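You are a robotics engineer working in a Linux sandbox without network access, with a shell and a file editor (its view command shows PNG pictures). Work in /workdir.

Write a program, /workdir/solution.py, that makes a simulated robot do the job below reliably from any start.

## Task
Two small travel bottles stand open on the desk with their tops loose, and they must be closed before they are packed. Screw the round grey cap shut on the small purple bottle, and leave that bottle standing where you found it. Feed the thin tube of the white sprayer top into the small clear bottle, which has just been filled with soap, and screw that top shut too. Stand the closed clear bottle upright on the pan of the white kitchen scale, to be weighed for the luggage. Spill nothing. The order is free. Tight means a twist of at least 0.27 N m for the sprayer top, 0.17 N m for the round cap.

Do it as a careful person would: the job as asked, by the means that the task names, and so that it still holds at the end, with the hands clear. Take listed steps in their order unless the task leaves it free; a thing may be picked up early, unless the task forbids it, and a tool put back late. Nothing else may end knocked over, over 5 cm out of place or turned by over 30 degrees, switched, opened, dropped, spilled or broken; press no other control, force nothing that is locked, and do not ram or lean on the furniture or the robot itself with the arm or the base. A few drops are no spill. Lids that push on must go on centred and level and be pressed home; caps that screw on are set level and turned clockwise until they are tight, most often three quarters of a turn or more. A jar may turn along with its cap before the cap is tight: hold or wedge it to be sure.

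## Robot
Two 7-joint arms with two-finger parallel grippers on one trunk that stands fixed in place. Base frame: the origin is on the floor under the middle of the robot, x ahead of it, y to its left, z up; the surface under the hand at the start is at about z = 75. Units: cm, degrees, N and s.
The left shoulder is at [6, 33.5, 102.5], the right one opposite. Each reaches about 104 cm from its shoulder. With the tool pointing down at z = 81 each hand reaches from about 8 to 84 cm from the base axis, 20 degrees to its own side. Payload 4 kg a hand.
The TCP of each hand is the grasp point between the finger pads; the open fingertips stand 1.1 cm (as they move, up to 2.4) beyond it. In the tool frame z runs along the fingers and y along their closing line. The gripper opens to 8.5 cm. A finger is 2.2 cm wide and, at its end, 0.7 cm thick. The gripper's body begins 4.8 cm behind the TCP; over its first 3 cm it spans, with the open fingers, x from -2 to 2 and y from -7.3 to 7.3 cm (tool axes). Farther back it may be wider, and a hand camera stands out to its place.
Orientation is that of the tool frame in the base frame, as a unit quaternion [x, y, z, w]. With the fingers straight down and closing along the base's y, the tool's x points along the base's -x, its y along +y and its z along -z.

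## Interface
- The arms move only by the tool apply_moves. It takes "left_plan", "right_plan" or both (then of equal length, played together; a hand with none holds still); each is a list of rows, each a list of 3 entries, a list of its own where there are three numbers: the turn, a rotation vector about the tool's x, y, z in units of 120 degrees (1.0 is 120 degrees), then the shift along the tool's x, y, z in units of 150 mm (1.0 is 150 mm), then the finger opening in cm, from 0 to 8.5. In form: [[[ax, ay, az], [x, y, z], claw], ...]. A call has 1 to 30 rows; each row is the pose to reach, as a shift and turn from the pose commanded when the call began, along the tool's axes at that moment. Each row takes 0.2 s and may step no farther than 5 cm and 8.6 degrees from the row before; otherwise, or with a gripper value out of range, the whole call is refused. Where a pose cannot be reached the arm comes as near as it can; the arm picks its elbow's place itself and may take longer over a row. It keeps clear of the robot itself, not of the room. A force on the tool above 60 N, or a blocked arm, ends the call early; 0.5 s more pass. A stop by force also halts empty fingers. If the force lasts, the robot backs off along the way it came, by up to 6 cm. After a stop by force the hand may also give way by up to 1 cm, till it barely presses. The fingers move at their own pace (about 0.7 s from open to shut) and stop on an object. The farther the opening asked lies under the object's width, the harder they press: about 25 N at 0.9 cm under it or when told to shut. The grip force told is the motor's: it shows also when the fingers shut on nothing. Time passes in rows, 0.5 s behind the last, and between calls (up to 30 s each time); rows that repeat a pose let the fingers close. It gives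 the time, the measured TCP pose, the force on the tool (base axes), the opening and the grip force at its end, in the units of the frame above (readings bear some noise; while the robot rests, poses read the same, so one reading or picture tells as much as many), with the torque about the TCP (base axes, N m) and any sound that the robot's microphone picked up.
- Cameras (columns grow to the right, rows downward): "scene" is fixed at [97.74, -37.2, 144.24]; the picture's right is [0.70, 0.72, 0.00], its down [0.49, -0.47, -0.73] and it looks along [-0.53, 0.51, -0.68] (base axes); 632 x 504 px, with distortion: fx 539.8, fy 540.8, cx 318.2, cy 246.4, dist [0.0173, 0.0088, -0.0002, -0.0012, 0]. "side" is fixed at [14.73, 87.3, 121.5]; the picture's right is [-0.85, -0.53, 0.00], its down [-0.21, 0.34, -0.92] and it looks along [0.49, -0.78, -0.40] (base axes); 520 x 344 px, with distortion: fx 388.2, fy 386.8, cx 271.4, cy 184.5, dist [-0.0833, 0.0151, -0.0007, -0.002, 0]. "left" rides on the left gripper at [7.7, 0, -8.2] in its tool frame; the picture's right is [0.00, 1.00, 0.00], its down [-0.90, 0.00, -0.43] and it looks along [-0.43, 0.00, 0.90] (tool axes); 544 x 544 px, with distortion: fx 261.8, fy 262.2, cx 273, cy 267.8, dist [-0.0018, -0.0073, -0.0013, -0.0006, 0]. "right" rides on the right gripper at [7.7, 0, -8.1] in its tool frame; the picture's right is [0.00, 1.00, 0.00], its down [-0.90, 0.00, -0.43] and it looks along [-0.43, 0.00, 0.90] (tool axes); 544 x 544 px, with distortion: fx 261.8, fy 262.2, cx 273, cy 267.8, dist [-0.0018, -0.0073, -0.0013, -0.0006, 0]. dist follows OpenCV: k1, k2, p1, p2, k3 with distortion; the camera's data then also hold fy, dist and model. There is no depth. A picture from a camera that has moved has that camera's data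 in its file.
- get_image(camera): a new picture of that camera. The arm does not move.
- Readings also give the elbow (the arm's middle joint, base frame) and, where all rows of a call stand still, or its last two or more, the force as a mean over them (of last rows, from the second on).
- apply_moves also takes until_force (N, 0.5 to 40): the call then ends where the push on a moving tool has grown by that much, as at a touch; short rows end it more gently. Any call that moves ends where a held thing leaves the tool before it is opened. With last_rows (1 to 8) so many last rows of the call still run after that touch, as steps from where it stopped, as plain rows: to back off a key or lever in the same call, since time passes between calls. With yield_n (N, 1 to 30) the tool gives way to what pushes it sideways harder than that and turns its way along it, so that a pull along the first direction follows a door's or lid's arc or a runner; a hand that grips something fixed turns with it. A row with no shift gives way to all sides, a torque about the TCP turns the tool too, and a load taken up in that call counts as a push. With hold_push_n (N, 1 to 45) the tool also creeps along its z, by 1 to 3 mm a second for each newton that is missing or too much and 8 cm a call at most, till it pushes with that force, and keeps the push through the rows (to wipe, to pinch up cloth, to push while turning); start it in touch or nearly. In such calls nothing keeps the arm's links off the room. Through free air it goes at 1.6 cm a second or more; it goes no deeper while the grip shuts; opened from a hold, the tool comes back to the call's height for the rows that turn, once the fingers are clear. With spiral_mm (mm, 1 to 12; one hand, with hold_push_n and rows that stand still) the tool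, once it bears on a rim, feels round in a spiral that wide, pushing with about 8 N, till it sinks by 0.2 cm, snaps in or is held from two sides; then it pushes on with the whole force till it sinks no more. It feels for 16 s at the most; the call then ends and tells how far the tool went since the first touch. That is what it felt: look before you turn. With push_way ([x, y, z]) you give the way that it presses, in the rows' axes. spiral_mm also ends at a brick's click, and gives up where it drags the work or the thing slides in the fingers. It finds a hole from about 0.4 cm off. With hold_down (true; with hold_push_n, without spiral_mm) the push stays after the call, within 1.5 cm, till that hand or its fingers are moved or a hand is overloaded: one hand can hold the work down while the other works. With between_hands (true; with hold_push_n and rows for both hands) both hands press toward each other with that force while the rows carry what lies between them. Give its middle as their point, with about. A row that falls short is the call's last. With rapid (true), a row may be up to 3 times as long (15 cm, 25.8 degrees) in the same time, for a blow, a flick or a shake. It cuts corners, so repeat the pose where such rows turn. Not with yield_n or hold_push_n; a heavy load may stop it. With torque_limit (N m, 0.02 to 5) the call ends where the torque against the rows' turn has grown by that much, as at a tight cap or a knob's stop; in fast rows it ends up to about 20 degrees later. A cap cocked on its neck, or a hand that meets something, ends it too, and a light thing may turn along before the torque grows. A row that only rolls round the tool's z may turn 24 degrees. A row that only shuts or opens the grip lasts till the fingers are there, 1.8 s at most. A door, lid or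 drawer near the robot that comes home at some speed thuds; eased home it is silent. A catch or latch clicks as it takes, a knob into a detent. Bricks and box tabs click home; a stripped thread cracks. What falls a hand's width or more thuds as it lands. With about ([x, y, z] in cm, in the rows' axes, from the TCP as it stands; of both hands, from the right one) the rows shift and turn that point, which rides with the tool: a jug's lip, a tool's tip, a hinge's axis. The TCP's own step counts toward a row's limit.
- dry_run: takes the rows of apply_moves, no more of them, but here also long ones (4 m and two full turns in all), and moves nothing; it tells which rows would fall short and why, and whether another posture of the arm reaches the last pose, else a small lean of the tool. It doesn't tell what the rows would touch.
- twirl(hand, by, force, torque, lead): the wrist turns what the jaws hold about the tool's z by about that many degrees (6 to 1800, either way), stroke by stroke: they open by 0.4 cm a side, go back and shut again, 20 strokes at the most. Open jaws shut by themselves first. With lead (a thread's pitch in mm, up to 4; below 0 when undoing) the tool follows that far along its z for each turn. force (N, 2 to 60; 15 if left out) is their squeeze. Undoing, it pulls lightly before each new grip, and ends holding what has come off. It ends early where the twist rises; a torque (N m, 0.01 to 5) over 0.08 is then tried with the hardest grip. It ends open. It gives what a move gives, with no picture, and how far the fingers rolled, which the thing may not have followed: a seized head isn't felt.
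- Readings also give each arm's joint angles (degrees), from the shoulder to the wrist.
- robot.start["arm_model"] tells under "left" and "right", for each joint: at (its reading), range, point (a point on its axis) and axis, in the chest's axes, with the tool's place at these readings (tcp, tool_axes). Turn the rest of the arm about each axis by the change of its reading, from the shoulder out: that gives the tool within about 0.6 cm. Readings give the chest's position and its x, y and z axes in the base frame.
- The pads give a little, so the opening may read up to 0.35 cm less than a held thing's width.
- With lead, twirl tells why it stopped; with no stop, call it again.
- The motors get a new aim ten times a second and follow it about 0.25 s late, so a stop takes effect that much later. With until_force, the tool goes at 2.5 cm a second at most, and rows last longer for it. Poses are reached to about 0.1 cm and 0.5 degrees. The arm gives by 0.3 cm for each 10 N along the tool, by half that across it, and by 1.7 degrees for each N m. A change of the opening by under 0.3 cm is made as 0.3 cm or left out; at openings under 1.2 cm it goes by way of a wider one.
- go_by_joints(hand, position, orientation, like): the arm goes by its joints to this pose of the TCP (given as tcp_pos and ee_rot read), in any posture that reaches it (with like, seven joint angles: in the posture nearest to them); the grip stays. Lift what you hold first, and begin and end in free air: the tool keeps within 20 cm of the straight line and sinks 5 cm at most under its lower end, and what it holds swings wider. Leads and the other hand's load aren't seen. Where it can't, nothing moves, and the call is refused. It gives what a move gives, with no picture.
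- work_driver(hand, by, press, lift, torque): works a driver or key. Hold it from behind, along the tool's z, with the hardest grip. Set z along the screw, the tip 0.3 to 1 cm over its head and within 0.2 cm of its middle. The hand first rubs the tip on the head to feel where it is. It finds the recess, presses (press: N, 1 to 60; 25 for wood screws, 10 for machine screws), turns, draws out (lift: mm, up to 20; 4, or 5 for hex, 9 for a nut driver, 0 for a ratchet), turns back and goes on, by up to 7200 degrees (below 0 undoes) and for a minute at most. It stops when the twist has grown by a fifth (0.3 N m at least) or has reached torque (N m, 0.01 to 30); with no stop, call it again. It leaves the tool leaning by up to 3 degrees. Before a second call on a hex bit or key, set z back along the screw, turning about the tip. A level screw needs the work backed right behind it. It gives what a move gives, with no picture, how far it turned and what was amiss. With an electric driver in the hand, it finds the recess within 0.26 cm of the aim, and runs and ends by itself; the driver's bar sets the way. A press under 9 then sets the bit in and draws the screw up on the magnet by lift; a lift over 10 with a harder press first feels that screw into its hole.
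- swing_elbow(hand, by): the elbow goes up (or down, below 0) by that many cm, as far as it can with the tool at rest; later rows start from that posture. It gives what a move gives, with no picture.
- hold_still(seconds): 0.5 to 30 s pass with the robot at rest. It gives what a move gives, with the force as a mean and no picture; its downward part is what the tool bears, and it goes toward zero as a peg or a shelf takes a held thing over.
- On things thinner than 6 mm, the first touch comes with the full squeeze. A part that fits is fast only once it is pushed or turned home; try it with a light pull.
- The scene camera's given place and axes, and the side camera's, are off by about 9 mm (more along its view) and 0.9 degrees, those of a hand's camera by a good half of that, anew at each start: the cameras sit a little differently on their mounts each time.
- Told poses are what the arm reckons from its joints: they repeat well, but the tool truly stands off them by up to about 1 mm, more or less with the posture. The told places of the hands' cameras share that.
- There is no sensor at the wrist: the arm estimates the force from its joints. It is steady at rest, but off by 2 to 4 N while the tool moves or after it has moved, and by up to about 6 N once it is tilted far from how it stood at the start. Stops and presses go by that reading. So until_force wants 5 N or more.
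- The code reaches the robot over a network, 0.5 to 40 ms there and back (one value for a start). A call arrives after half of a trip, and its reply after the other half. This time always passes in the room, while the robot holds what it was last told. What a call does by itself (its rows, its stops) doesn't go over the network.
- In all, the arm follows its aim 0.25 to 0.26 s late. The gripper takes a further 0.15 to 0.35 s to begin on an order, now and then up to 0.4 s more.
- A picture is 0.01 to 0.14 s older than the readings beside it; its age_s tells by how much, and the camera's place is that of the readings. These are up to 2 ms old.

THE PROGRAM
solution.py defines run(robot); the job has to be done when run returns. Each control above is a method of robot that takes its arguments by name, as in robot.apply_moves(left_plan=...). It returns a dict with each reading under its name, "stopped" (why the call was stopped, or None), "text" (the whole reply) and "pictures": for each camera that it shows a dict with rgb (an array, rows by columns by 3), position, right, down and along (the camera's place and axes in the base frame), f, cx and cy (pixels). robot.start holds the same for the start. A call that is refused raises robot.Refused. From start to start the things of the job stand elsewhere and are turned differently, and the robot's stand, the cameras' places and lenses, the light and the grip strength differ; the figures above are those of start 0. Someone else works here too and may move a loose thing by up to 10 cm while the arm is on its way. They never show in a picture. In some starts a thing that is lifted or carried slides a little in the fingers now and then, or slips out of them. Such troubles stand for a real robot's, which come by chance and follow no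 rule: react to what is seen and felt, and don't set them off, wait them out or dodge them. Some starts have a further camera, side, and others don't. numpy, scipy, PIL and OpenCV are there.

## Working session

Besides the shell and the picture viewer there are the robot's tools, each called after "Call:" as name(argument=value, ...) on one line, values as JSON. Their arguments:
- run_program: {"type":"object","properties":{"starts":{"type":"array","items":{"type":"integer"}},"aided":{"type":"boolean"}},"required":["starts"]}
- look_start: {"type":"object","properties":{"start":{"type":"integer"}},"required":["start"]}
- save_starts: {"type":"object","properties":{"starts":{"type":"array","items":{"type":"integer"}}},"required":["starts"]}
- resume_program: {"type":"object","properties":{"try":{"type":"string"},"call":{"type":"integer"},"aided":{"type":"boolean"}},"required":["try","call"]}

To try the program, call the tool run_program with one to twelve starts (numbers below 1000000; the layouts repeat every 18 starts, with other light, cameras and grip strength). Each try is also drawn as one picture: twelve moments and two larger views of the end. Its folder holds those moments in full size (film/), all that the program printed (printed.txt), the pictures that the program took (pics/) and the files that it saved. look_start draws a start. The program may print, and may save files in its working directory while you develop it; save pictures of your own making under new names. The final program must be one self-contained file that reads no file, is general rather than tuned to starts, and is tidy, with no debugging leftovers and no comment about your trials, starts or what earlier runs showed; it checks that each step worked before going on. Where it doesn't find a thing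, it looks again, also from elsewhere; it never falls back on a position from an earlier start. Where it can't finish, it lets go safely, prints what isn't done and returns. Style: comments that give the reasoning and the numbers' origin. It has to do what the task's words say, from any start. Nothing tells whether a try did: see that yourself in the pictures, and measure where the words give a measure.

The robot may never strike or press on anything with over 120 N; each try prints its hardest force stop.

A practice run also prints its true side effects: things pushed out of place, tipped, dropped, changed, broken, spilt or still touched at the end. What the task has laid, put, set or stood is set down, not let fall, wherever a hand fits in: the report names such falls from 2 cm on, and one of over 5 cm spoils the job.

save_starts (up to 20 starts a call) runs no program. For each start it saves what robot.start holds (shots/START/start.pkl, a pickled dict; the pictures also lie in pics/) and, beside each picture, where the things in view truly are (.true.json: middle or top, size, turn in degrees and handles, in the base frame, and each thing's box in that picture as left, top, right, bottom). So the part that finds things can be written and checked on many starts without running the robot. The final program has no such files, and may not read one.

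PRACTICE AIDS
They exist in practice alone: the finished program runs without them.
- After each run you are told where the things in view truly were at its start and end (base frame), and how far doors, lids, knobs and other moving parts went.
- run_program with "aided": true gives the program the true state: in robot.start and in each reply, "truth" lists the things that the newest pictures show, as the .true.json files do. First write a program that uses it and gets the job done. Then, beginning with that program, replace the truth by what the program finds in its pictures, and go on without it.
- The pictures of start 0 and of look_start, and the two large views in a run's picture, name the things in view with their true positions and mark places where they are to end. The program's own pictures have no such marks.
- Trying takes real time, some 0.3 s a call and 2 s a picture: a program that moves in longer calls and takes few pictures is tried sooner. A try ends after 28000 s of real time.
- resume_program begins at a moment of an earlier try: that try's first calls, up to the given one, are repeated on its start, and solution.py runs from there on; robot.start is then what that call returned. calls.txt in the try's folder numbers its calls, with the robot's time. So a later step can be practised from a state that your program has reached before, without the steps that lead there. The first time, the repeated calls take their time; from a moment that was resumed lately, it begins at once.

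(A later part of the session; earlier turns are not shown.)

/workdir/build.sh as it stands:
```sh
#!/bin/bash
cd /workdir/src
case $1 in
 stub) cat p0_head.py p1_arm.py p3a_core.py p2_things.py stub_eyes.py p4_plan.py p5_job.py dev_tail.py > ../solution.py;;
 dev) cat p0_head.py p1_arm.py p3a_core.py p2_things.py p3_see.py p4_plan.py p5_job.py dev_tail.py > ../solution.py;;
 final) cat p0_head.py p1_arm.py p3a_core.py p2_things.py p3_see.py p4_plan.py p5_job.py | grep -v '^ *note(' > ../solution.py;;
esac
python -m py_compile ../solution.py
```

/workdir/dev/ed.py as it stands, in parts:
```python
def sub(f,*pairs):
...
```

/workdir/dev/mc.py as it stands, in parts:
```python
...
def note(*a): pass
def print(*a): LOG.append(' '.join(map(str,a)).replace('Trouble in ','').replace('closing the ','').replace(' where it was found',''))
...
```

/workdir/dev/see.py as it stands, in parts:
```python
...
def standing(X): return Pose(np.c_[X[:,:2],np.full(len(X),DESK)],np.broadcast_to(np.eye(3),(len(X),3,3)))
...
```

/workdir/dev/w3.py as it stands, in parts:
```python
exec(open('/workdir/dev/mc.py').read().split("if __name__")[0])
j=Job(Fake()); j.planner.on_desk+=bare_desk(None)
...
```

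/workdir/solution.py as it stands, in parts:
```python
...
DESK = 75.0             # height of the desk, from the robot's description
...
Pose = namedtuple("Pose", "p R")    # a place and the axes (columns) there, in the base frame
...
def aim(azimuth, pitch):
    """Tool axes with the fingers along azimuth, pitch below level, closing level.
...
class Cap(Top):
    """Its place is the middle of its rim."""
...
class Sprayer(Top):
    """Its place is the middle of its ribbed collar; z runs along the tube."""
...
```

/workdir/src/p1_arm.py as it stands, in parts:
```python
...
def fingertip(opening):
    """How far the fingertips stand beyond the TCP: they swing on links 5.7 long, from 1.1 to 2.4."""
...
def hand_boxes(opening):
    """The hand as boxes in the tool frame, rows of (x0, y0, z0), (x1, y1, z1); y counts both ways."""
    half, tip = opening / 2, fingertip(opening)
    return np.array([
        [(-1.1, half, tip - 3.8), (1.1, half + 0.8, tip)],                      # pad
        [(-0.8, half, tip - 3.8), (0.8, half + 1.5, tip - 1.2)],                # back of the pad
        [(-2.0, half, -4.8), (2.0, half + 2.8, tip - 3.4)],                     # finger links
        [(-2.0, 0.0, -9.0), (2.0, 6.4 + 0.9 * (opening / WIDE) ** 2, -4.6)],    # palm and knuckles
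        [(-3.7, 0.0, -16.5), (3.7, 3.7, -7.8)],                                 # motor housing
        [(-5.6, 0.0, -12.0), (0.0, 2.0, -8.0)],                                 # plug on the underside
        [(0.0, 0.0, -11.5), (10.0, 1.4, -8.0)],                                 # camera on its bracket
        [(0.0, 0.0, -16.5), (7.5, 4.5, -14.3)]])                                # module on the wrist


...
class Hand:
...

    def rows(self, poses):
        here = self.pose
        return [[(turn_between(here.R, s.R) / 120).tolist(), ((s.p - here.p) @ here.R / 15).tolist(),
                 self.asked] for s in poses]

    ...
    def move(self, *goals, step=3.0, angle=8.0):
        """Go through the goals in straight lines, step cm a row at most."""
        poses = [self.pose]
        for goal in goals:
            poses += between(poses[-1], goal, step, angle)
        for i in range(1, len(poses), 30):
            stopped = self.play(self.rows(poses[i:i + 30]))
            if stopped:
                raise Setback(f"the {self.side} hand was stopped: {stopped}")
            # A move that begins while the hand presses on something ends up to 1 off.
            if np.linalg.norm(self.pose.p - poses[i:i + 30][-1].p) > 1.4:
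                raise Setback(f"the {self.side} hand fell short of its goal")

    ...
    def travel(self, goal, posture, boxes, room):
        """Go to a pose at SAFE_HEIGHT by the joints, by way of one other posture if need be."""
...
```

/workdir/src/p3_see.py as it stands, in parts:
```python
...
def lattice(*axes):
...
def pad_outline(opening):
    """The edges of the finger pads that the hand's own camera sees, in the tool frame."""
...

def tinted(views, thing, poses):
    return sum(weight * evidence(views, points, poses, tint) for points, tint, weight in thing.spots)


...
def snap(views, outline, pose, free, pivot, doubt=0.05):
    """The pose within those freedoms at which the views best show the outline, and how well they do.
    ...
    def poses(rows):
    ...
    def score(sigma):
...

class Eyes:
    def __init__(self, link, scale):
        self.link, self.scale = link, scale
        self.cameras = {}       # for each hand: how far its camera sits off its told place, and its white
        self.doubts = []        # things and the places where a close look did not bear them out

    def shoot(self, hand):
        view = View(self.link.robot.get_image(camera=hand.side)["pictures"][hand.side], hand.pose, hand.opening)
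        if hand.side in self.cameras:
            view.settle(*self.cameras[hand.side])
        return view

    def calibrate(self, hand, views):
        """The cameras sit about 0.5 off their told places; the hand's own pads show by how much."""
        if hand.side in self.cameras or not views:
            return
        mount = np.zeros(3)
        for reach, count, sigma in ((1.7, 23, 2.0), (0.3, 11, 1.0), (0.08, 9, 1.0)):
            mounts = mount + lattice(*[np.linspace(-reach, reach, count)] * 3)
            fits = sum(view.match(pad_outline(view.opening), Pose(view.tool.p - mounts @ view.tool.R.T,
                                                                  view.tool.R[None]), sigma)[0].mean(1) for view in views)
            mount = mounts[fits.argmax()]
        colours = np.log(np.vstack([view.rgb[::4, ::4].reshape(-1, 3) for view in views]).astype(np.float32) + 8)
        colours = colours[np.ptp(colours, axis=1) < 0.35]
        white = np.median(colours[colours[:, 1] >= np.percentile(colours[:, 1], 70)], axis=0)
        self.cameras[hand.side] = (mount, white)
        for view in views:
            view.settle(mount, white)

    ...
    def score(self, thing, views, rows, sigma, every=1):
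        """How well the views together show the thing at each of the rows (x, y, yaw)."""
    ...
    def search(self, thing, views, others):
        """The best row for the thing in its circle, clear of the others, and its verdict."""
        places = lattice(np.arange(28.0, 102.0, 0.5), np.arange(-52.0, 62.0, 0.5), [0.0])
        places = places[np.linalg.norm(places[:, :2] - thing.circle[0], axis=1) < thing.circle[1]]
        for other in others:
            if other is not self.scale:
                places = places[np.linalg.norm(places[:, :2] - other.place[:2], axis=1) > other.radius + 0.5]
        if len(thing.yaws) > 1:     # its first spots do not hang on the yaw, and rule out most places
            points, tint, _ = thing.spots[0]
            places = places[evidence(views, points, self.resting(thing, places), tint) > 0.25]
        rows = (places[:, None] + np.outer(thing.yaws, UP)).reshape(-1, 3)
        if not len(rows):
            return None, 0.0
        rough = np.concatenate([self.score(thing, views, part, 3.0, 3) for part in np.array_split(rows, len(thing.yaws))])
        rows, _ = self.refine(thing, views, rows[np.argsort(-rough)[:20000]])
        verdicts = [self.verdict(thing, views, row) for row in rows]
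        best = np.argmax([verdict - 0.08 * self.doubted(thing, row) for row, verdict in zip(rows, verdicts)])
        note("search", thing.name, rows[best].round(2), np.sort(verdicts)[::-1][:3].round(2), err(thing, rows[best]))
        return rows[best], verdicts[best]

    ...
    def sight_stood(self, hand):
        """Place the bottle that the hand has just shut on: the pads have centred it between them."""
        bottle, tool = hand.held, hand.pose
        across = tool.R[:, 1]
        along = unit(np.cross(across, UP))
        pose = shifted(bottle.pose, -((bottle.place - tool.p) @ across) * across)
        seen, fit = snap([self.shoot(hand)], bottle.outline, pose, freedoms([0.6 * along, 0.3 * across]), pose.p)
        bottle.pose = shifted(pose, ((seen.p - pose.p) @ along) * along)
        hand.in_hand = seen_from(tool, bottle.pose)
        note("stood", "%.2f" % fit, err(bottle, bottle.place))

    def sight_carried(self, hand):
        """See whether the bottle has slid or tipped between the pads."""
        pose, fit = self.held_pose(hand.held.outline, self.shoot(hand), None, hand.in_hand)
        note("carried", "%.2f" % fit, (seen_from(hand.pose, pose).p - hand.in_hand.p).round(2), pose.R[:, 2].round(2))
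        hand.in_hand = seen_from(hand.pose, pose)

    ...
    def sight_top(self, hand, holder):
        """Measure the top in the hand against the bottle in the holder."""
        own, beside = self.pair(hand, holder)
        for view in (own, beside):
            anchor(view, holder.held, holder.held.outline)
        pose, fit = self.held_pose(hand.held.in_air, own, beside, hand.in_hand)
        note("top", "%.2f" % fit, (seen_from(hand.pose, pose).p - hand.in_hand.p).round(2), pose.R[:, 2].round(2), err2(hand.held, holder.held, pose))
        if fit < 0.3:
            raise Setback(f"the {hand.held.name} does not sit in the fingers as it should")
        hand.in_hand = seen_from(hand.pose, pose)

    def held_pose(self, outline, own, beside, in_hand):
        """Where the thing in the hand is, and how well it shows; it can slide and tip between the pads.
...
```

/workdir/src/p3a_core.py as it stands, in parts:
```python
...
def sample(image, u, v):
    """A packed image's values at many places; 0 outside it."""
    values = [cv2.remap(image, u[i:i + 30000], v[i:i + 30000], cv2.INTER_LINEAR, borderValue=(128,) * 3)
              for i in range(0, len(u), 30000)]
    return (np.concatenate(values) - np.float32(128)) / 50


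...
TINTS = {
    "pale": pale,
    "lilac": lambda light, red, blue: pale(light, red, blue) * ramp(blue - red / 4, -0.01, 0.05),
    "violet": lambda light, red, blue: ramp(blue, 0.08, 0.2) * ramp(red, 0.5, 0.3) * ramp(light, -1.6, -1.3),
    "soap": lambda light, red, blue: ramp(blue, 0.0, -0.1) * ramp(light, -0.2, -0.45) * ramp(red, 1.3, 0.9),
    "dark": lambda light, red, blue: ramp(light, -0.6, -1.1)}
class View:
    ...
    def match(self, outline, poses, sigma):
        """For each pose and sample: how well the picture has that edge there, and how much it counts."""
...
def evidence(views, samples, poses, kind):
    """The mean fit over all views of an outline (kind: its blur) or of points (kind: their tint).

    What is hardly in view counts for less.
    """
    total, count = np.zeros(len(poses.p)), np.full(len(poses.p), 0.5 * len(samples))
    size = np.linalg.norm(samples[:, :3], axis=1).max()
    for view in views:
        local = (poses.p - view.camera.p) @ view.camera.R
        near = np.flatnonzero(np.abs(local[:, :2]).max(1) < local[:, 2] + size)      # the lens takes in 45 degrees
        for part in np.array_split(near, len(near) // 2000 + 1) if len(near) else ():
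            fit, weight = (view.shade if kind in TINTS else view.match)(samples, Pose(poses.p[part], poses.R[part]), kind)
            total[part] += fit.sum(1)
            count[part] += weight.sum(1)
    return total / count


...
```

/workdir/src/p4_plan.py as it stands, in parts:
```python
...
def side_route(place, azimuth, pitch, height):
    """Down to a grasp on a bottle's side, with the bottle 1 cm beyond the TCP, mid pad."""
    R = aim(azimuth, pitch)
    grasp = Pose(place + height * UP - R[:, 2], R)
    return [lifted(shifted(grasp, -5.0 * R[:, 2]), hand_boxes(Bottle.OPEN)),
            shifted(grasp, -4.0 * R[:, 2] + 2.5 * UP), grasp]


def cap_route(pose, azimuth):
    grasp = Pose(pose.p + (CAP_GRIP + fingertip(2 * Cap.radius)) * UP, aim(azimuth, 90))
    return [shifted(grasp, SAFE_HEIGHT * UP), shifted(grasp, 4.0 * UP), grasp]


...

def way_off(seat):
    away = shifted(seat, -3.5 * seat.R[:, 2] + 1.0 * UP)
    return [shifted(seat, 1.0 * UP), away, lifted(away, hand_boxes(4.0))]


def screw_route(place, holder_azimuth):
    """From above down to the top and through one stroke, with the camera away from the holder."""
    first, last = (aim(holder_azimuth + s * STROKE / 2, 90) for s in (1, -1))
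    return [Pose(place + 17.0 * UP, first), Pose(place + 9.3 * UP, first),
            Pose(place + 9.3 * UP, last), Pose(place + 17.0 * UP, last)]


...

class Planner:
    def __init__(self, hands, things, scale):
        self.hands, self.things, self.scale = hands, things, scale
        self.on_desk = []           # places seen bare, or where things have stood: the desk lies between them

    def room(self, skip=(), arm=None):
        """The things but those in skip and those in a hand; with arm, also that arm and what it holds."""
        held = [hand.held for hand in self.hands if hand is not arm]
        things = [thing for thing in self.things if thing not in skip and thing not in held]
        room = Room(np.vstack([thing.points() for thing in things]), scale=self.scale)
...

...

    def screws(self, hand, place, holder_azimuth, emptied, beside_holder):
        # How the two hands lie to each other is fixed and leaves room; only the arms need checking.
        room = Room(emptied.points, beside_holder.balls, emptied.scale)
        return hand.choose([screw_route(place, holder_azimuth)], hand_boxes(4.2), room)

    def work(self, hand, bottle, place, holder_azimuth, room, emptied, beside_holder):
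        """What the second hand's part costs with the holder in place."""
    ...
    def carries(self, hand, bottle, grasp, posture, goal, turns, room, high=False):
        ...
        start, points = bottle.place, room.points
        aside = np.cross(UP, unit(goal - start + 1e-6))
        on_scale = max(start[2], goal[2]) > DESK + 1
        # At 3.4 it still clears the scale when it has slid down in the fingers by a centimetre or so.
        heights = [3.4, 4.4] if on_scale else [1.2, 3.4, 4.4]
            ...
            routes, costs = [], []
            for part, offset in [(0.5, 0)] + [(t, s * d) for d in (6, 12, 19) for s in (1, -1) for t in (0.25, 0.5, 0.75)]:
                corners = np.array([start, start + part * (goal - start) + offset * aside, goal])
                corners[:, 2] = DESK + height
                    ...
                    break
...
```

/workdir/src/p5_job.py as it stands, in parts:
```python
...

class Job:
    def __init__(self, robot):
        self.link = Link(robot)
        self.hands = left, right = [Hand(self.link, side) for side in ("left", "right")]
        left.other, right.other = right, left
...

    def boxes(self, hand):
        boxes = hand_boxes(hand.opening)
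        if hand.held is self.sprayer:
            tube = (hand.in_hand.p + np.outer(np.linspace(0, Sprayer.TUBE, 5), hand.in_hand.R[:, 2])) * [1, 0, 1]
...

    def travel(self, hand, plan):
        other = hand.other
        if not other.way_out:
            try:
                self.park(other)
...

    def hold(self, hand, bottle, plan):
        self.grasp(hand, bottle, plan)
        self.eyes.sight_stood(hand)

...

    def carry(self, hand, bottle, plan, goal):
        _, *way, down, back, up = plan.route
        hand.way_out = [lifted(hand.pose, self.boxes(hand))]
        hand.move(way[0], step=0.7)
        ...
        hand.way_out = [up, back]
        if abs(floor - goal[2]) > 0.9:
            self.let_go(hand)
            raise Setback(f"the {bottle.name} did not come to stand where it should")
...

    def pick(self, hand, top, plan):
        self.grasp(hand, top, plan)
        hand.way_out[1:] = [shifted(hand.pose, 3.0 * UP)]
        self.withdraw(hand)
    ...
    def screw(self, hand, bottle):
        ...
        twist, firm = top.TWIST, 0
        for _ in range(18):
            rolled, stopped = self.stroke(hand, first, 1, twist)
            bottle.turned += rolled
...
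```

```bash
cd /workdir; python - <<'E'
import sys,re
sys.path.insert(0,'/workdir/dev')
from ed import *
sub('p3_see.py',
 ('        seen, fit = snap([self.shoot(hand)], bottle.outline, pose,','        seen, _ = snap([self.shoot(hand)], bottle.outline, pose,'),
 ('note("stood", "%.2f" % fit, err','note("stood", err'),
 ('        pose, fit = self.held_pose(hand.held.outline, self.shoot(hand), None, hand.in_hand)','        pose, _ = self.held_pose(hand.held.outline, self.shoot(hand), None, hand.in_hand)'),
 ('note("carried", "%.2f" % fit, (','note("carried", ('),
 ('''            fits = sum(view.match(pad_outline(view.opening), Pose(view.tool.p - mounts @ view.tool.R.T,
                                                                  view.tool.R[None]), sigma)[0].mean(1) for view in views)
''','''            fits = np.zeros(len(mounts))
            for view in views:
                pads = Pose(view.tool.p - mounts @ view.tool.R.T, view.tool.R[None])
                fits += view.match(pad_outline(view.opening), pads, sigma)[0].mean(1)
'''),
 ('''        colours = np.log(np.vstack(''','''        # The desk is the brightest thing without a colour of its own.
        colours = np.log(np.vstack('''),
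 ('''        rough = np.concatenate([self.score(thing, views, part, 3.0, 3) for part in np.array_split(rows, len(thing.yaws))])
''','''        parts = np.array_split(rows, len(thing.yaws))
        rough = np.concatenate([self.score(thing, views, part, 3.0, 3) for part in parts])
'''),
 ('''        places = lattice(np.arange(28.0, 102.0, 0.5), np.arange(-52.0, 62.0, 0.5), [0.0])
''','''        places = lattice(np.arange(28.0, 102.0, 0.5), np.arange(-52.0, 62.0, 0.5), [0.0])     # all that is looked at
'''),
 ('''def tinted(views, thing, poses):
''','''def tinted(views, thing, poses):
    """How well the thing's colours show at each of the poses."""
'''),
 ('''class Eyes:
    def __init__''','''class Eyes:
    """Finds things with the hands' cameras; the fixed ones are too far off to show a clear bottle well."""

    def __init__'''),
 ('''        if fit < 0.3:
''','''        if fit < 0.3:       # hardly more than the desk's clutter alone would score
'''),
)
sub('p3a_core.py',
 ('''        for part in np.array_split(near, len(near) // 2000 + 1) if len(near) else ():
            fit, weight = (view.shade if kind in TINTS else view.match)(samples, Pose(poses.p[part], poses.R[part]), kind)
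''','''        compare = view.shade if kind in TINTS else view.match
        for part in np.array_split(near, len(near) // 2000 + 1) if len(near) else ():
            fit, weight = compare(samples, Pose(poses.p[part], poses.R[part]), kind)
'''),
 ('''    values = [cv2.remap(''','''    # remap takes at most 32767 rows at a time.
    values = [cv2.remap('''),
)
sub('p4_plan.py',
 ('''            for part, offset in [(0.5, 0)] + [(t, s * d) for d in (6, 12, 19) for s in (1, -1) for t in (0.25, 0.5, 0.75)]:
''','''            for part, offset in [(0.5, 0)] + bends:
'''),
 ('''        on_scale = max(start[2], goal[2]) > DESK + 1
''','''        bends = [(part, s * offset) for offset in (6, 12, 19) for s in (1, -1) for part in (0.25, 0.5, 0.75)]
        on_scale = max(start[2], goal[2]) > DESK + 1
'''),
 ('''def cap_route(pose, azimuth):
''','''def cap_route(pose, azimuth):
    """Straight down to the standing cap."""
'''),
 ('''def way_off(seat):
''','''def way_off(seat):
    """Back from a seated sprayer top till the pads, 3.8 long, have left its collar; then up."""
'''),
 ('''    """From above down to the top and through one stroke, with the camera away from the holder."""
''','''    """From above down to the top and through one stroke, with the camera away from the holder.

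    At 9.3 over the bottle's foot the TCP is as low as it gets with either top.
    """
'''),
 ('''            R = aim(azimuth, pitch)
            camera = place + 26.0''','''            R = aim(azimuth, pitch)         # the camera sits at [7.7, 0, -8.15] and looks 25.5 degrees steeper
            camera = place + 26.0'''),
 ('''class Planner:
    def __init__''','''class Planner:
    """Weighs grasps and routes. A cost is a posture's strain, plus a little for each thing that is less safe."""

    def __init__'''),
 ('''    def screws(self, hand, place, holder_azimuth, emptied, beside_holder):
''','''    def screws(self, hand, place, holder_azimuth, emptied, beside_holder):
        """Ways to screw the top down."""
'''),
)
sub('p1_arm.py',
 ('''    """The hand as boxes in the tool frame, rows of (x0, y0, z0), (x1, y1, z1); y counts both ways."""
''','''    """The hand as boxes in the tool frame, rows of (x0, y0, z0), (x1, y1, z1); y counts both ways.

    Fingers and palm are as the robot's description has them; the rest was measured in pictures.
    """
'''),
 ('''    def rows(self, poses):
''','''    def rows(self, poses):
        """Poses as rows of apply_moves, whose units are 120 degrees and 15 cm."""
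'''),
 ('''        """Go through the goals in straight lines, step cm a row at most."""
''','''        """Go through the goals in straight lines. A row may take 5 cm and 8.6 degrees, a call 30 rows."""
'''),
)
sub('p5_job.py',
 ('''class Job:
    def __init__''','''class Job:
    """The stages and their steps. After a setback the hands let go, look afresh and begin that stage again."""

    def __init__'''),
 ('''    def boxes(self, hand):
''','''    def boxes(self, hand):
        """The room that the hand takes up, with the tube if it holds the sprayer top."""
'''),
 ('''    def travel(self, hand, plan):
        other = hand.other
''','''    def travel(self, hand, plan):
        """Go to the plan's first pose; the other hand makes way unless it is down at work."""
        other = hand.other
'''),
 ('''    def hold(self, hand, bottle, plan):
''','''    def hold(self, hand, bottle, plan):
        """Take the bottle from the side and leave it standing."""
'''),
 ('''    def carry(self, hand, bottle, plan, goal):
''','''    def carry(self, hand, bottle, plan, goal):
        """Take the held bottle along the plan's route, gently so that nothing slops, and stand it down."""
'''),
 ('''        if abs(floor - goal[2]) > 0.9:
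''','''        if abs(floor - goal[2]) > 0.9:      # half the scale's height
'''),
 ('''    def pick(self, hand, top, plan):
''','''    def pick(self, hand, top, plan):
        """Take the top, and lift it straight off the desk before the hand backs away."""
'''),
 ('''        for _ in range(18):
''','''        for _ in range(18):     # the longer thread takes 7 strokes; the rest is for finding its start
'''),
)
E
./build.sh final; python dev/unused.py; grep -n "9\.3" solution.py; python - <<'E'
import importlib.util,numpy as np
s=importlib.util.spec_from_file_location('s','/workdir/solution.py'); m=importlib.util.module_from_spec(s); s.loader.exec_module(m)
print('cap tcp', m.Cap.seat.p[2]+m.CAP_GRIP-0.3+m.fingertip(2*m.Cap.radius), 'spr', m.Sprayer.seat.p[2]-0.7+m.fingertip(2*m.Sprayer.radius))
E
```

```text
1854 lines
1171:    At 9.3 over the bottle's foot the TCP is as low as it gets with either top.
1174:    return [Pose(place + 17.0 * UP, first), Pose(place + 9.3 * UP, first),
1175:            Pose(place + 9.3 * UP, last), Pose(place + 17.0 * UP, last)]
cap tcp 9.990463190199897 spr 9.581269664432416
```

```bash
cd /workdir; sed -n 1,60p dev/mc.py | head -80; grep -n "solution\|src/" dev/mc.py
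```

```text
import os; os.environ['OPENBLAS_NUM_THREADS']='1'
import pickle,numpy as np,time,sys,traceback,builtins,copy
exec(''.join(open(f'/workdir/src/{f}.py').read() for f in('p0_head','p1_arm','p3a_core','p2_things','p3_see','p4_plan','p5_job')))
START=pickle.load(open('/workdir/shots/0/start.pkl','rb')); START.pop('pictures',None)
LOG=[]
def note(*a): pass
def print(*a): LOG.append(' '.join(map(str,a)).replace('Trouble in ','').replace('closing the ','').replace(' where it was found',''))
class FakeEyes:
    def __init__(s,link,scale): s.R=link.robot; s.doubts=[]; s.scale=scale
    def shoot(s,hand): pass
    def calibrate(s,*a): pass
    def find(s,things,views,len_):
        for t in things:
            if t.pose is not None: t.forget(NEARBY)
            p=s.R.T.get(t)
            if p is not None and t not in s.R.on and np.linalg.norm(t.row(p)[:2]-t.circle[0])<t.circle[1]: t.pose=noisy(t,p,s.scale,.15)
    def confirm(s,t,views,insist=True):
        p=s.R.T[t]
        if np.linalg.norm(p.p-t.place)>1.6:
            if insist: raise Setback(f'the {t.name} is not where it was')
        else: t.pose=noisy(t,p,s.scale,.07)
    def sight_stood(s,hand): hand.held.pose=Pose(s.R.T[hand.held].p,np.eye(3)); hand.in_hand=seen_from(hand.pose,hand.held.pose)
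    def sight_carried(s,hand): pass
    def sight_top(s,hand,holder): hand.in_hand=seen_from(hand.pose,s.R.T[hand.held])
Eyes=FakeEyes
OFF=np.zeros(3)
def bare_desk(views):
    P=lattice(np.arange(44.0, 68.0, 4.0), np.arange(-32.0, 33.0, 4.0), [DESK]); Q=P-OFF
    return list(P[(Q[:,0]>44.5)&(Q[:,0]<64)&(Q[:,1]>-33)])
NG=np.random.default_rng(0)
def noisy(t,p,scale,e):
    q=t.lying((t.row(p)+NG.normal(size=3)*[e,e,e*.5*t.yaw_per_cm])*[1,1,t.yaw_per_cm>0],None); q.p[2]=p.p[2]; return q
class Fake:
    class Refused(Exception): pass
    def __init__(s):
        s.start=copy.deepcopy(START); s.C={h:Chain(START,h) for h in('left','right')}
        s.q={h:s.C[h].at.astype(float) for h in s.C}; s.o={h:8.5 for h in s.C}; s.att={h:None for h in s.C}; s.T={}; s.on={}; s.turned={}; s.n=0; s.hits={}; s.event=None
    def pose(s,h): t=s.C[h].forward(s.q[h][None])[0]; return Pose(t.p[0],t.R[0])
    def reply(s,**k):
        r=dict(stopped=None,**k) if 'stopped' not in k else k; s.n+=1
        if s.n>3000: raise RuntimeError('endless')
        for h in s.C:
            p=s.pose(h); r.update({h+'_tcp_pos':p.p,h+'_ee_rot':Rotation.from_matrix(p.R).as_quat(),h+'_joint angles':s.q[h],h+'_opening':s.o[h]})
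        return r
    def follow(s,h):
        P=s.pose(h)
        if s.att[h]: t,loc=s.att[h]; s.T[t]=carried(P,loc)
        for top,b in s.on.items(): s.T[top]=carried(s.T[b],top.seat)
        mine=s.att[h] and s.att[h][0]
        for t,p in s.T.items():
            if t is mine or s.on.get(t) is mine and mine or np.linalg.norm(p.p-P.p)>35: continue
            hull=circles(t.radius,np.linspace(.5,t.mouth,8)) if isinstance(t,Bottle) else t.hull
            pts=hull@p.R.T+p.p; g=box_gaps(hand_boxes(s.o[h]+.9),(pts-P.p)@P.R).min()
            if isinstance(mine,Bottle): a=s.T[mine].p; near=pts[pts[:,2]>a[2]+.1]; g=min(g,np.linalg.norm(near[:,:2]-a[:2],axis=1).min(initial=9)-mine.radius)
            if g<=0: s.hits.setdefault((h[0],t.name),s.n)
    def go_by_joints(s,hand,position,orientation,like):
        q,miss=s.C[hand].solve(Pose(np.array([position]),Rotation.from_quat(orientation).as_matrix()[None]),np.array([like]),8)
        if miss[0]>.5: raise s.Refused('no way')
        for x in np.linspace(s.q[hand],q[0],6)[1:]: s.q[hand]=x; s.follow(hand)
        if s.event and s.event(s,hand): return s.reply(stopped='the thing left the tool')
3:exec(''.join(open(f'/workdir/src/{f}.py').read() for f in('p0_head','p1_arm','p3a_core','p2_things','p3_see','p4_plan','p5_job')))
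```

```bash
cd /workdir; ls runs | tail -5; grep -h "^top\| top " runs/033*/*/printed.txt 2>/dev/null | awk '{for(i=1;i<=NF;i++) if($i=="top" && $(i+1) ~ /^0\./){print $(i+1);break}}' | sort -n | awk '{a[NR]=$1} END{print NR,a[1],a[int(NR/2)],a[NR]}'; ls runs/033* | head; sed -i 's/the TCP is as low as it gets with either top/the TCP is about as low as it gets with either top/' src/p4_plan.py; (timeout 560 python dev/mc.py plain 300 360 > /tmp/mc1.txt 2>&1; tail -25 /tmp/mc1.txt)
```

```text
033_start555555
033_start700001
033_start812345
033_start930002
033_start999999
0   
runs/033_start100003:
calls.txt
film
film.png
log.txt
meta.pkl
pics
printed.txt
solution.py

309 ok n190 12s ki[40 31] pu[ 56 -24] cl[79 -9] sp[ 68 -10] ro[ 52 -17]  ['purple bottle: no way to take the round cap']
325 ok n163 10s ki[44 24] pu[ 51 -22] cl[ 70 -11] sp[62 -6] ro[ 47 -12]  ['clear bottle: no way to feed the tube in']
60 of 60
```

```bash
cd /workdir; grep -h "top 0\." runs/033*/log.txt | grep -v "confirm\|search" | sed 's/.*top \(0\.[0-9]*\).*/\1/' | sort -n | awk '{a[NR]=$1} END{print NR,a[1],a[int(NR/2)],a[NR]}'; sed -i 's/# hardly more than the desk.s clutter alone would score/# a top whose outline is met scores about twice that/' src/p3_see.py; ./build.sh final; python dev/unused.py; cp solution.py dev/final_v4.py; grep -n "fit < 0.3" solution.py
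```

```text
25 0.56 0.74 0.98
1854 lines
1064:        if fit < 0.3:       # a top whose outline is met scores about twice that
```

Call:
run_program(starts=[72,73,74,75,76,77])

```text
start 72: the program ran to its end; ended at 437 s after 176 calls; force stops 0; side effects: none; picture: runs/034_start72/film.png
truly, at the start (base frame, cm): cooling lotion bottle middle [61.6, 26.1, 78.7], turned -15.0 degrees; travel spray bottle middle [71.3, -15.9, 78.9], turned -140.0 degrees; kitchen scale pan top [59.8, 47.2, 76.8], turned -90.0 degrees; round cap middle [52.0, -7.0, 76.5], turned -90.0 degrees; clear sprayer hood middle [66.5, -2.1, 76.1], turned -24.0 degrees; sprayer button middle [66.5, -2.2, 76.1], slid to -0.0 (shut 0.0, open 0.4); sprayer top middle [69.1, 1.7, 76.6], turned -24.0 degrees; kitchen scale tare button middle [49.4, 41.7, 76.9], slid to -0.0 (shut 0.0, open 0.2); right desk drawer middle [59.0, -0.3, 64.9], slid to 0.0 (shut 0.0, open 35.0); hand soap pump middle [92.6, -18.6, 93.7], slid to -0.0 (shut 0.0, open 1.3); hand soap bottle collar middle [93.4, -19.3, 83.6], turned -132.0 degrees; pointed cap middle [92.6, -6.5, 84.1], turned -90.0 degrees
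truly, at the end (base frame, cm): cooling lotion bottle middle [61.6, 26.0, 78.7], turned -17.0 degrees; travel spray bottle middle [59.7, 47.2, 80.7], turned -129.0 degrees; kitchen scale pan top [59.8, 47.2, 76.8], turned -90.0 degrees; clear sprayer hood middle [59.7, 47.2, 86.1], turned -42.0 degrees; sprayer button middle [59.7, 47.2, 86.3], slid to -0.0 (shut 0.0, open 0.4); sprayer top middle [59.7, 47.2, 81.6], turned -42.0 degrees; kitchen scale tare button middle [49.4, 41.7, 76.9], slid to -0.0 (shut 0.0, open 0.2); kitchen scale middle [58.0, 47.2, 75.9], turned -90.0 degrees; round cap middle [61.6, 26.0, 82.9], turned 38.0 degrees; left desk drawer middle [59.0, 64.6, 64.9], slid to 0.0 (shut 0.0, open 35.0); tissue middle [80.8, 52.9, 75.4], its own corners [[76.0, 62.9, 75.0], [72.9, 44.3, 75.4], [78.8, 51.2, 76.1], [89.7, 60.4, 75.1]], 85% lying open; pocket tissue pack middle [76.8, 70.2, 76.1], turned 10.0 degrees; crumpled tissue middle [82.2, 31.9, 75.7], its own corners [[75.5, 33.2, 76.0], [80.8, 25.4, 75.8], [88.8, 29.9, 75.6], [85.3, 38.6, 75.5]], 74% lying open; hair tie crimp middle [88.3, 43.0, 75.2], turned 135.0 degrees; hair tie middle [88.5, 41.5, 75.2]
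truly, parts that move: sprayer button slides from 0 (shut) to 4 (open) mm: -0 at the start, -0 to -0 on the way, -0 at the end; kitchen scale tare button slides from 0 (shut) to 2 (open) mm: -0 at the start, -0 to -0 on the way, -0 at the end; right desk drawer slides from 0 (shut) to 350 (open) mm: 0 at the start, 0 to 0 on the way, 0 at the end; hand soap pump slides from 0 (shut) to 13 (open) mm: -0 at the start, -0 to -0 on the way, -0 at the end; left desk drawer slides from 0 (shut) to 350 (open) mm: 0 at the start, 0 to 0 on the way, 0 at the end; laptop lid turns from 0 (shut) to 135 (open) degrees: -0 at the start, -0 to -0 on the way, -0 at the end

start 73: the program ran to its end; ended at 427 s after 171 calls; force stops 0; side effects: none; picture: runs/034_start73/film.png
truly, at the start (base frame, cm): cooling lotion bottle middle [68.8, 9.7, 78.7], turned 44.0 degrees; travel spray bottle middle [86.1, -8.6, 78.9], turned -11.0 degrees; kitchen scale pan top [64.8, 36.8, 76.8], turned -90.0 degrees; round cap middle [57.0, -7.0, 76.5], turned -90.0 degrees; kitchen scale tare button middle [54.4, 31.3, 76.9], slid to -0.0 (shut 0.0, open 0.2); clear sprayer hood middle [71.5, -2.1, 76.1], turned -24.0 degrees; sprayer button middle [71.5, -2.2, 76.1], slid to -0.0 (shut 0.0, open 0.4); sprayer top middle [74.1, 1.7, 76.6], turned -24.0 degrees; kitchen scale middle [63.0, 36.8, 75.9], turned -90.0 degrees
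truly, at the end (base frame, cm): cooling lotion bottle middle [68.8, 9.7, 78.7], turned 41.0 degrees; travel spray bottle middle [65.0, 36.8, 80.7], turned -34.0 degrees; kitchen scale pan top [64.8, 36.8, 76.8], turned -90.0 degrees; clear sprayer hood middle [65.0, 36.8, 86.1], turned -80.0 degrees; sprayer button middle [65.0, 36.8, 86.3], slid to -0.0 (shut 0.0, open 0.4); sprayer top middle [65.0, 36.8, 81.6], turned -80.0 degrees; kitchen scale tare button middle [54.4, 31.3, 76.9], slid to -0.0 (shut 0.0, open 0.2); kitchen scale middle [63.0, 36.8, 75.9], turned -90.0 degrees; round cap middle [68.8, 9.7, 82.9], turned 8.0 degrees; crumpled tissue middle [87.2, 31.9, 75.7], its own corners [[80.5, 33.2, 76.0], [85.8, 25.4, 75.8], [93.8, 29.9, 75.6], [90.3, 38.6, 75.5]], 74% lying open; left desk drawer middle [64.0, 64.6, 64.9], slid to 0.0 (shut 0.0, open 35.0); tissue middle [85.8, 52.9, 75.4], its own corners [[81.0, 62.9, 75.0], [77.9, 44.3, 75.4], [83.8, 51.2, 76.1], [94.7, 60.4, 75.1]], 85% lying open; hair tie middle [93.5, 41.5, 75.2]
truly, parts that move: kitchen scale tare button slides from 0 (shut) to 2 (open) mm: -0 at the start, -0 to -0 on the way, -0 at the end; sprayer button slides from 0 (shut) to 4 (open) mm: -0 at the start, -0 to -0 on the way, -0 at the end; right desk drawer slides from 0 (shut) to 350 (open) mm: 0 at the start, 0 to 0 on the way, 0 at the end; hand soap pump slides from 0 (shut) to 13 (open) mm: -0 at the start, -0 to -0 on the way, -0 at the end; left desk drawer slides from 0 (shut) to 350 (open) mm: 0 at the start, 0 to 0 on the way, 0 at the end; lamp neck turns from -25 (shut) to 20 (open) degrees: 0 at the start, 0 to 0 on the way, 0 at the end; laptop lid turns from 0 (shut) to 135 (open) degrees: -0 at the start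, -0 to -0 on the way, -0 at the end; body lotion pump slides from 0 (shut) to 10 (open) mm: -0 at the start, -0 to -0 on the way, -0 at the end

start 74: the program ran to its end; ended at 422 s after 178 calls; force stops 0; side effects: none; picture: runs/034_start74/film.png
truly, at the start (base frame, cm): cooling lotion bottle middle [43.4, 3.9, 78.7], turned -97.0 degrees; travel spray bottle middle [76.7, -12.1, 78.9], turned -172.0 degrees; kitchen scale pan top [59.8, 15.9, 76.8], turned -90.0 degrees; kitchen scale tare button middle [49.4, 10.4, 76.9], slid to -0.0 (shut 0.0, open 0.2); kitchen scale middle [58.0, 15.9, 75.9], turned -90.0 degrees; round cap middle [52.0, -7.0, 76.5], turned -90.0 degrees; sprayer top middle [69.1, 1.7, 76.6], turned -24.0 degrees; sprayer button middle [66.5, -2.2, 76.1], slid to -0.0 (shut 0.0, open 0.4); clear sprayer hood middle [66.5, -2.1, 76.1], turned -24.0 degrees; right desk drawer middle [59.0, -0.3, 64.9], slid to 0.0 (shut 0.0, open 35.0); crumpled tissue middle [82.2, 31.9, 75.7], its own corners [[75.5, 33.2, 76.0], [80.8, 25.4, 75.8], [88.8, 29.9, 75.6], [85.3, 38.6, 75.5]], 74% lying open
truly, at the end (base frame, cm): cooling lotion bottle middle [43.3, 3.9, 78.7], turned -97.0 degrees; travel spray bottle middle [59.8, 15.8, 80.7], turned -115.0 degrees; kitchen scale pan top [59.8, 15.9, 76.8], turned -90.0 degrees; clear sprayer hood middle [59.8, 15.8, 86.1], turned 7.0 degrees; sprayer button middle [59.8, 15.8, 86.3], slid to -0.0 (shut 0.0, open 0.4); sprayer top middle [59.8, 15.8, 81.6], turned 7.0 degrees; round cap middle [43.3, 3.9, 82.9], turned -121.0 degrees; kitchen scale tare button middle [49.4, 10.4, 76.9], slid to -0.0 (shut 0.0, open 0.2); kitchen scale middle [58.0, 15.9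, 75.9], turned -90.0 degrees; right desk drawer middle [59.0, -0.3, 64.9], slid to 0.0 (shut 0.0, open 35.0); crumpled tissue middle [82.2, 31.9, 75.7], its own corners [[75.5, 33.2, 76.0], [80.8, 25.4, 75.8], [88.8, 29.9, 75.6], [85.3, 38.6, 75.5]], 74% lying open
truly, parts that move: kitchen scale tare button slides from 0 (shut) to 2 (open) mm: -0 at the start, -0 to -0 on the way, -0 at the end; sprayer button slides from 0 (shut) to 4 (open) mm: -0 at the start, -0 to -0 on the way, -0 at the end; right desk drawer slides from 0 (shut) to 350 (open) mm: 0 at the start, 0 to 0 on the way, 0 at the end; hand soap pump slides from 0 (shut) to 13 (open) mm: -0 at the start, -0 to -0 on the way, -0 at the end

start 75: the program ran to its end; ended at 425 s after 188 calls; force stops 0; side effects: none; picture: runs/034_start75/film.png
truly, at the start (base frame, cm): cooling lotion bottle middle [44.5, -7.9, 78.7], turned -68.0 degrees; travel spray bottle middle [81.2, 1.4, 78.9], turned 166.0 degrees; kitchen scale pan top [59.8, 5.3, 76.8], turned -90.0 degrees; kitchen scale tare button middle [49.4, -0.2, 76.9], slid to -0.0 (shut 0.0, open 0.2); kitchen scale middle [58.0, 5.3, 75.9], turned -90.0 degrees; round cap middle [52.0, -17.0, 76.5], turned -90.0 degrees; sprayer top middle [69.1, -8.3, 76.6], turned -24.0 degrees; sprayer button middle [66.5, -12.2, 76.1], slid to -0.0 (shut 0.0, open 0.4); clear sprayer hood middle [66.5, -12.1, 76.1], turned -24.0 degrees
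truly, at the end (base frame, cm): cooling lotion bottle middle [44.5, -7.9, 78.7], turned -70.0 degrees; travel spray bottle middle [59.5, 5.2, 80.7], turned 173.0 degrees; kitchen scale pan top [59.8, 5.3, 76.8], turned -90.0 degrees; round cap middle [44.5, -7.9, 82.9], turned -42.0 degrees; kitchen scale tare button middle [49.4, -0.2, 76.9], slid to -0.0 (shut 0.0, open 0.2); clear sprayer hood middle [59.5, 5.2, 86.1], turned 126.0 degrees; sprayer button middle [59.5, 5.2, 86.3], slid to -0.0 (shut 0.0, open 0.4); sprayer top middle [59.5, 5.2, 81.6], turned 126.0 degrees; kitchen scale middle [58.0, 5.3, 75.9], turned -90.0 degrees; crumpled tissue middle [82.2, 21.9, 75.7], its own corners [[75.5, 23.2, 76.0], [80.8, 15.4, 75.8], [88.8, 19.9, 75.6], [85.3, 28.6, 75.5]], 74% lying open
truly, parts that move: kitchen scale tare button slides from 0 (shut) to 2 (open) mm: -0 at the start, -0 to -0 on the way, -0 at the end; sprayer button slides from 0 (shut) to 4 (open) mm: -0 at the start, -0 to -0 on the way, -0 at the end; right desk drawer slides from 0 (shut) to 350 (open) mm: 0 at the start, 0 to 0 on the way, 0 at the end; left desk drawer slides from 0 (shut) to 350 (open) mm: 0 at the start, 0 to 0 on the way, 0 at the end; laptop lid turns from 0 (shut) to 135 (open) degrees: -0 at the start, -0 to -0 on the way, -0 at the end; hand soap pump slides from 0 (shut) to 13 (open) mm: -0 at the start, -0 to -0 on the way, -0 at the end

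start 76: the program ran to its end; ended at 462 s after 190 calls; force stops 0; side effects: none; picture: runs/034_start76/film.png
truly, at the start (base frame, cm): cooling lotion bottle middle [36.9, -27.7, 78.7], turned 77.0 degrees; travel spray bottle middle [70.2, -5.6, 78.9], turned 4.0 degrees; kitchen scale pan top [54.8, 1.5, 76.8], turned -90.0 degrees; kitchen scale tare button middle [44.4, -4.0, 76.9], slid to -0.0 (shut 0.0, open 0.2); kitchen scale middle [53.0, 1.5, 75.9], turned -90.0 degrees; round cap middle [47.0, -17.0, 76.5], turned -90.0 degrees; sprayer top middle [64.1, -8.3, 76.6], turned -24.0 degrees; sprayer button middle [61.5, -12.2, 76.1], slid to -0.0 (shut 0.0, open 0.4); clear sprayer hood middle [61.5, -12.1, 76.1], turned -24.0 degrees; hand soap pump middle [87.6, -28.6, 93.7], slid to -0.0 (shut 0.0, open 1.3)
truly, at the end (base frame, cm): cooling lotion bottle middle [36.9, -27.4, 78.7], turned 61.0 degrees; travel spray bottle middle [54.8, 1.5, 80.7], turned -67.0 degrees; kitchen scale pan top [54.8, 1.5, 76.8], turned -90.0 degrees; kitchen scale tare button middle [44.4, -4.0, 76.9], slid to -0.0 (shut 0.0, open 0.2); clear sprayer hood middle [54.8, 1.5, 86.1], turned -100.0 degrees; sprayer button middle [54.8, 1.5, 86.3], slid to -0.0 (shut 0.0, open 0.4); sprayer top middle [54.8, 1.5, 81.6], turned -100.0 degrees; kitchen scale middle [53.0, 1.5, 75.9], turned -90.0 degrees; round cap middle [36.9, -27.4, 82.9], turned 180.0 degrees
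truly, parts that move: kitchen scale tare button slides from 0 (shut) to 2 (open) mm: -0 at the start, -0 to -0 on the way, -0 at the end; sprayer button slides from 0 (shut) to 4 (open) mm: -0 at the start, -0 to -0 on the way, -0 at the end; hand soap pump slides from 0 (shut) to 13 (open) mm: -0 at the start, -0 to -0 on the way, -0 at the end; right desk drawer slides from 0 (shut) to 350 (open) mm: 0 at the start, 0 to 0 on the way, 0 at the end; left desk drawer slides from 0 (shut) to 350 (open) mm: 0 at the start, 0 to 0 on the way, 0 at the end; laptop lid turns from 0 (shut) to 135 (open) degrees: -0 at the start, -0 to -0 on the way, -0 at the end

start 77: the program ran to its end; ended at 566 s after 267 calls; force stops 0; side effects: none; picture: runs/034_start77/film.png
truly, at the start (base frame, cm): cooling lotion bottle middle [44.5, -17.6, 78.7], turned 137.0 degrees; travel spray bottle middle [77.5, -29.3, 78.9], turned 139.0 degrees; kitchen scale pan top [59.8, 5.1, 76.8], turned -90.0 degrees; kitchen scale tare button middle [49.4, -0.4, 76.9], slid to -0.0 (shut 0.0, open 0.2); round cap middle [52.0, -17.0, 76.5], turned -90.0 degrees; kitchen scale middle [58.0, 5.1, 75.9], turned -90.0 degrees; clear sprayer hood middle [66.5, -12.1, 76.1], turned -24.0 degrees; sprayer button middle [66.5, -12.2, 76.1], slid to -0.0 (shut 0.0, open 0.4); sprayer top middle [69.1, -8.3, 76.6], turned -24.0 degrees
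truly, at the end (base frame, cm): cooling lotion bottle middle [44.4, -17.6, 78.7], turned 135.0 degrees; travel spray bottle middle [59.8, 5.1, 80.7], turned 123.0 degrees; kitchen scale pan top [59.8, 5.1, 76.8], turned -90.0 degrees; kitchen scale tare button middle [49.4, -0.4, 76.9], slid to -0.0 (shut 0.0, open 0.2); clear sprayer hood middle [59.8, 5.1, 86.1], turned 73.0 degrees; sprayer button middle [59.8, 5.1, 86.3], slid to -0.0 (shut 0.0, open 0.4); sprayer top middle [59.8, 5.1, 81.6], turned 73.0 degrees; kitchen scale middle [58.0, 5.1, 75.9], turned -90.0 degrees; round cap middle [44.4, -17.6, 82.9], turned -100.0 degrees; crumpled tissue middle [82.2, 21.9, 75.7], its own corners [[75.5, 23.2, 76.0], [80.8, 15.4, 75.8], [88.8, 19.9, 75.6], [85.3, 28.6, 75.5]], 74% lying open
truly, parts that move: kitchen scale tare button slides from 0 (shut) to 2 (open) mm: -0 at the start, -0 to -0 on the way, -0 at the end; sprayer button slides from 0 (shut) to 4 (open) mm: -0 at the start, -0 to -0 on the way, -0 at the end; right desk drawer slides from 0 (shut) to 350 (open) mm: 0 at the start, 0 to 0 on the way, 0 at the end; left desk drawer slides from 0 (shut) to 350 (open) mm: 0 at the start, 0 to 0 on the way, 0 at the end; laptop lid turns from 0 (shut) to 135 (open) degrees: -0 at the start, -0 to -0 on the way, -0 at the end; hand soap pump slides from 0 (shut) to 13 (open) mm: -0 at the start, -0 to -0 on the way, -0 at the end
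Trouble in closing the clear bottle: the right arm was stopped: stopped (right hand): the held thing left the tool; the commanded pose is now the measured one
```

```bash
cd /workdir; cat runs/034_start77/printed.txt; cut -c1-150 runs/034_start77/calls.txt | sed -n 90,270p; ls runs/034_start77/pics | wc -l
```

```text
Trouble in closing the clear bottle: the right arm was stopped: stopped (right hand): the held thing left the tool; the commanded pose is now the measured one
90 222.4 s get_image
91 223.6 s apply_moves
92 225.1 s apply_moves
93 226.6 s apply_moves
94 226.6 s get_image
95 227.3 s apply_moves
96 230.1 s apply_moves
97 231.2 s apply_moves
98 232.9 s apply_moves
99 234.2 s apply_moves
100 234.2 s get_image
101 235.4 s apply_moves
102 237.9 s go_by_joints
103 240.4 s go_by_joints
104 243.4 s go_by_joints
105 245.5 s go_by_joints
106 247.8 s go_by_joints
107 247.8 s get_image
108 249.3 s apply_moves
109 249.3 s get_image
110 250.7 s apply_moves
111 250.7 s get_image
112 252.3 s apply_moves
113 252.3 s get_image
114 253.6 s apply_moves
115 256.2 s go_by_joints
116 258.2 s go_by_joints
117 258.2 s get_image
118 259.8 s apply_moves
119 259.8 s get_image
120 261.0 s apply_moves
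121 261.0 s get_image
122 262.4 s apply_moves
123 264.1 s apply_moves
124 265.6 s go_by_joints
125 266.9 s apply_moves
126 268.2 s apply_moves
127 270.5 s apply_moves
128 271.8 s apply_moves
129 273.8 s go_by_joints
130 275.8 s go_by_joints
131 278.5 s go_by_joints
132 281.1 s go_by_joints
133 283.6 s go_by_joints
134 283.6 s get_image
135 285.7 s go_by_joints
136 287.6 s go_by_joints
137 287.6 s get_image
138 289.9 s go_by_joints
139 289.9 s get_image
140 293.0 s go_by_joints
141 293.0 s get_image
142 294.6 s go_by_joints
143 294.6 s get_image
144 296.6 s go_by_joints
145 296.6 s get_image
146 298.3 s apply_moves
147 302.1 s go_by_joints
148 305.1 s go_by_joints
149 307.7 s go_by_joints
150 310.3 s go_by_joints
151 310.3 s get_image
152 312.4 s go_by_joints
153 314.3 s go_by_joints
154 314.3 s get_image
155 316.6 s go_by_joints
156 316.6 s get_image
157 318.9 s go_by_joints
158 318.9 s get_image
159 320.3 s go_by_joints
160 320.3 s get_image
161 322.4 s go_by_joints
162 322.4 s get_image
163 336.5 s apply_moves
164 338.9 s go_by_joints
165 341.2 s go_by_joints
166 343.6 s go_by_joints
167 343.6 s get_image
168 344.8 s apply_moves
169 344.8 s get_image
170 346.0 s apply_moves
171 346.0 s get_image
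172 346.8 s apply_moves
173 348.1 s apply_moves
174 348.1 s get_image
175 349.3 s apply_moves
176 352.0 s apply_moves
177 353.7 s apply_moves
178 353.7 s get_image
179 354.4 s apply_moves
180 357.0 s apply_moves
181 358.3 s apply_moves
182 359.6 s apply_moves
183 360.9 s apply_moves
184 360.9 s get_image
185 362.5 s apply_moves
186 364.9 s go_by_joints
187 367.2 s go_by_joints
188 369.5 s go_by_joints
189 371.8 s go_by_joints
190 374.3 s go_by_joints
191 376.8 s go_by_joints
192 376.8 s get_image
193 378.2 s apply_moves
194 378.2 s get_image
195 379.5 s apply_moves
196 379.5 s get_image
197 381.1 s apply_moves
198 381.1 s get_image
199 382.4 s apply_moves
200 387.5 s go_by_joints
201 392.8 s go_by_joints
202 392.8 s get_image
203 394.3 s apply_moves
204 394.3 s get_image
205 395.6 s apply_moves
206 395.6 s get_image
207 396.5 s apply_moves
208 398.1 s apply_moves
209 399.8 s apply_moves
210 404.3 s go_by_joints
211 407.4 s go_by_joints
212 408.7 s apply_moves
213 408.7 s get_image
214 408.7 s get_image
215 409.7 s apply_moves
216 410.6 s apply_moves
217 410.6 s get_image
218 410.6 s get_image
219 411.7 s apply_moves
220 418.2 s apply_moves
221 420.5 s apply_moves
222 422.0 s apply_moves
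223 423.7 s apply_moves
224 424.8 s apply_moves
225 428.2 s go_by_joints
226 429.9 s go_by_joints
227 430.8 s apply_moves
228 431.9 s apply_moves
229 433.2 s apply_moves
230 440.1 s twirl
231 442.4 s apply_moves
232 450.0 s twirl
233 452.1 s apply_moves
234 459.3 s twirl
235 461.4 s apply_moves
236 468.9 s twirl
237 471.0 s apply_moves
238 478.2 s twirl
239 480.5 s apply_moves
240 488.0 s twirl
241 490.3 s apply_moves
242 504.8 s twirl
243 516.5 s twirl
244 528.3 s twirl
245 529.4 s apply_moves
246 530.5 s apply_moves
247 532.5 s go_by_joints
248 534.5 s go_by_joints
249 536.9 s go_by_joints
250 540.1 s go_by_joints
251 540.1 s get_image
252 543.5 s go_by_joints
253 545.7 s go_by_joints
254 547.4 s apply_moves
255 549.2 s apply_moves
256 550.9 s apply_moves
257 550.9 s get_image
258 551.7 s apply_moves
259 554.6 s apply_moves
260 556.0 s apply_moves
261 557.3 s apply_moves
262 558.6 s apply_moves
263 558.6 s get_image
264 561.6 s go_by_joints
265 564.0 s go_by_joints
266 566.3 s go_by_joints
267 566.3 s get_image
144
```

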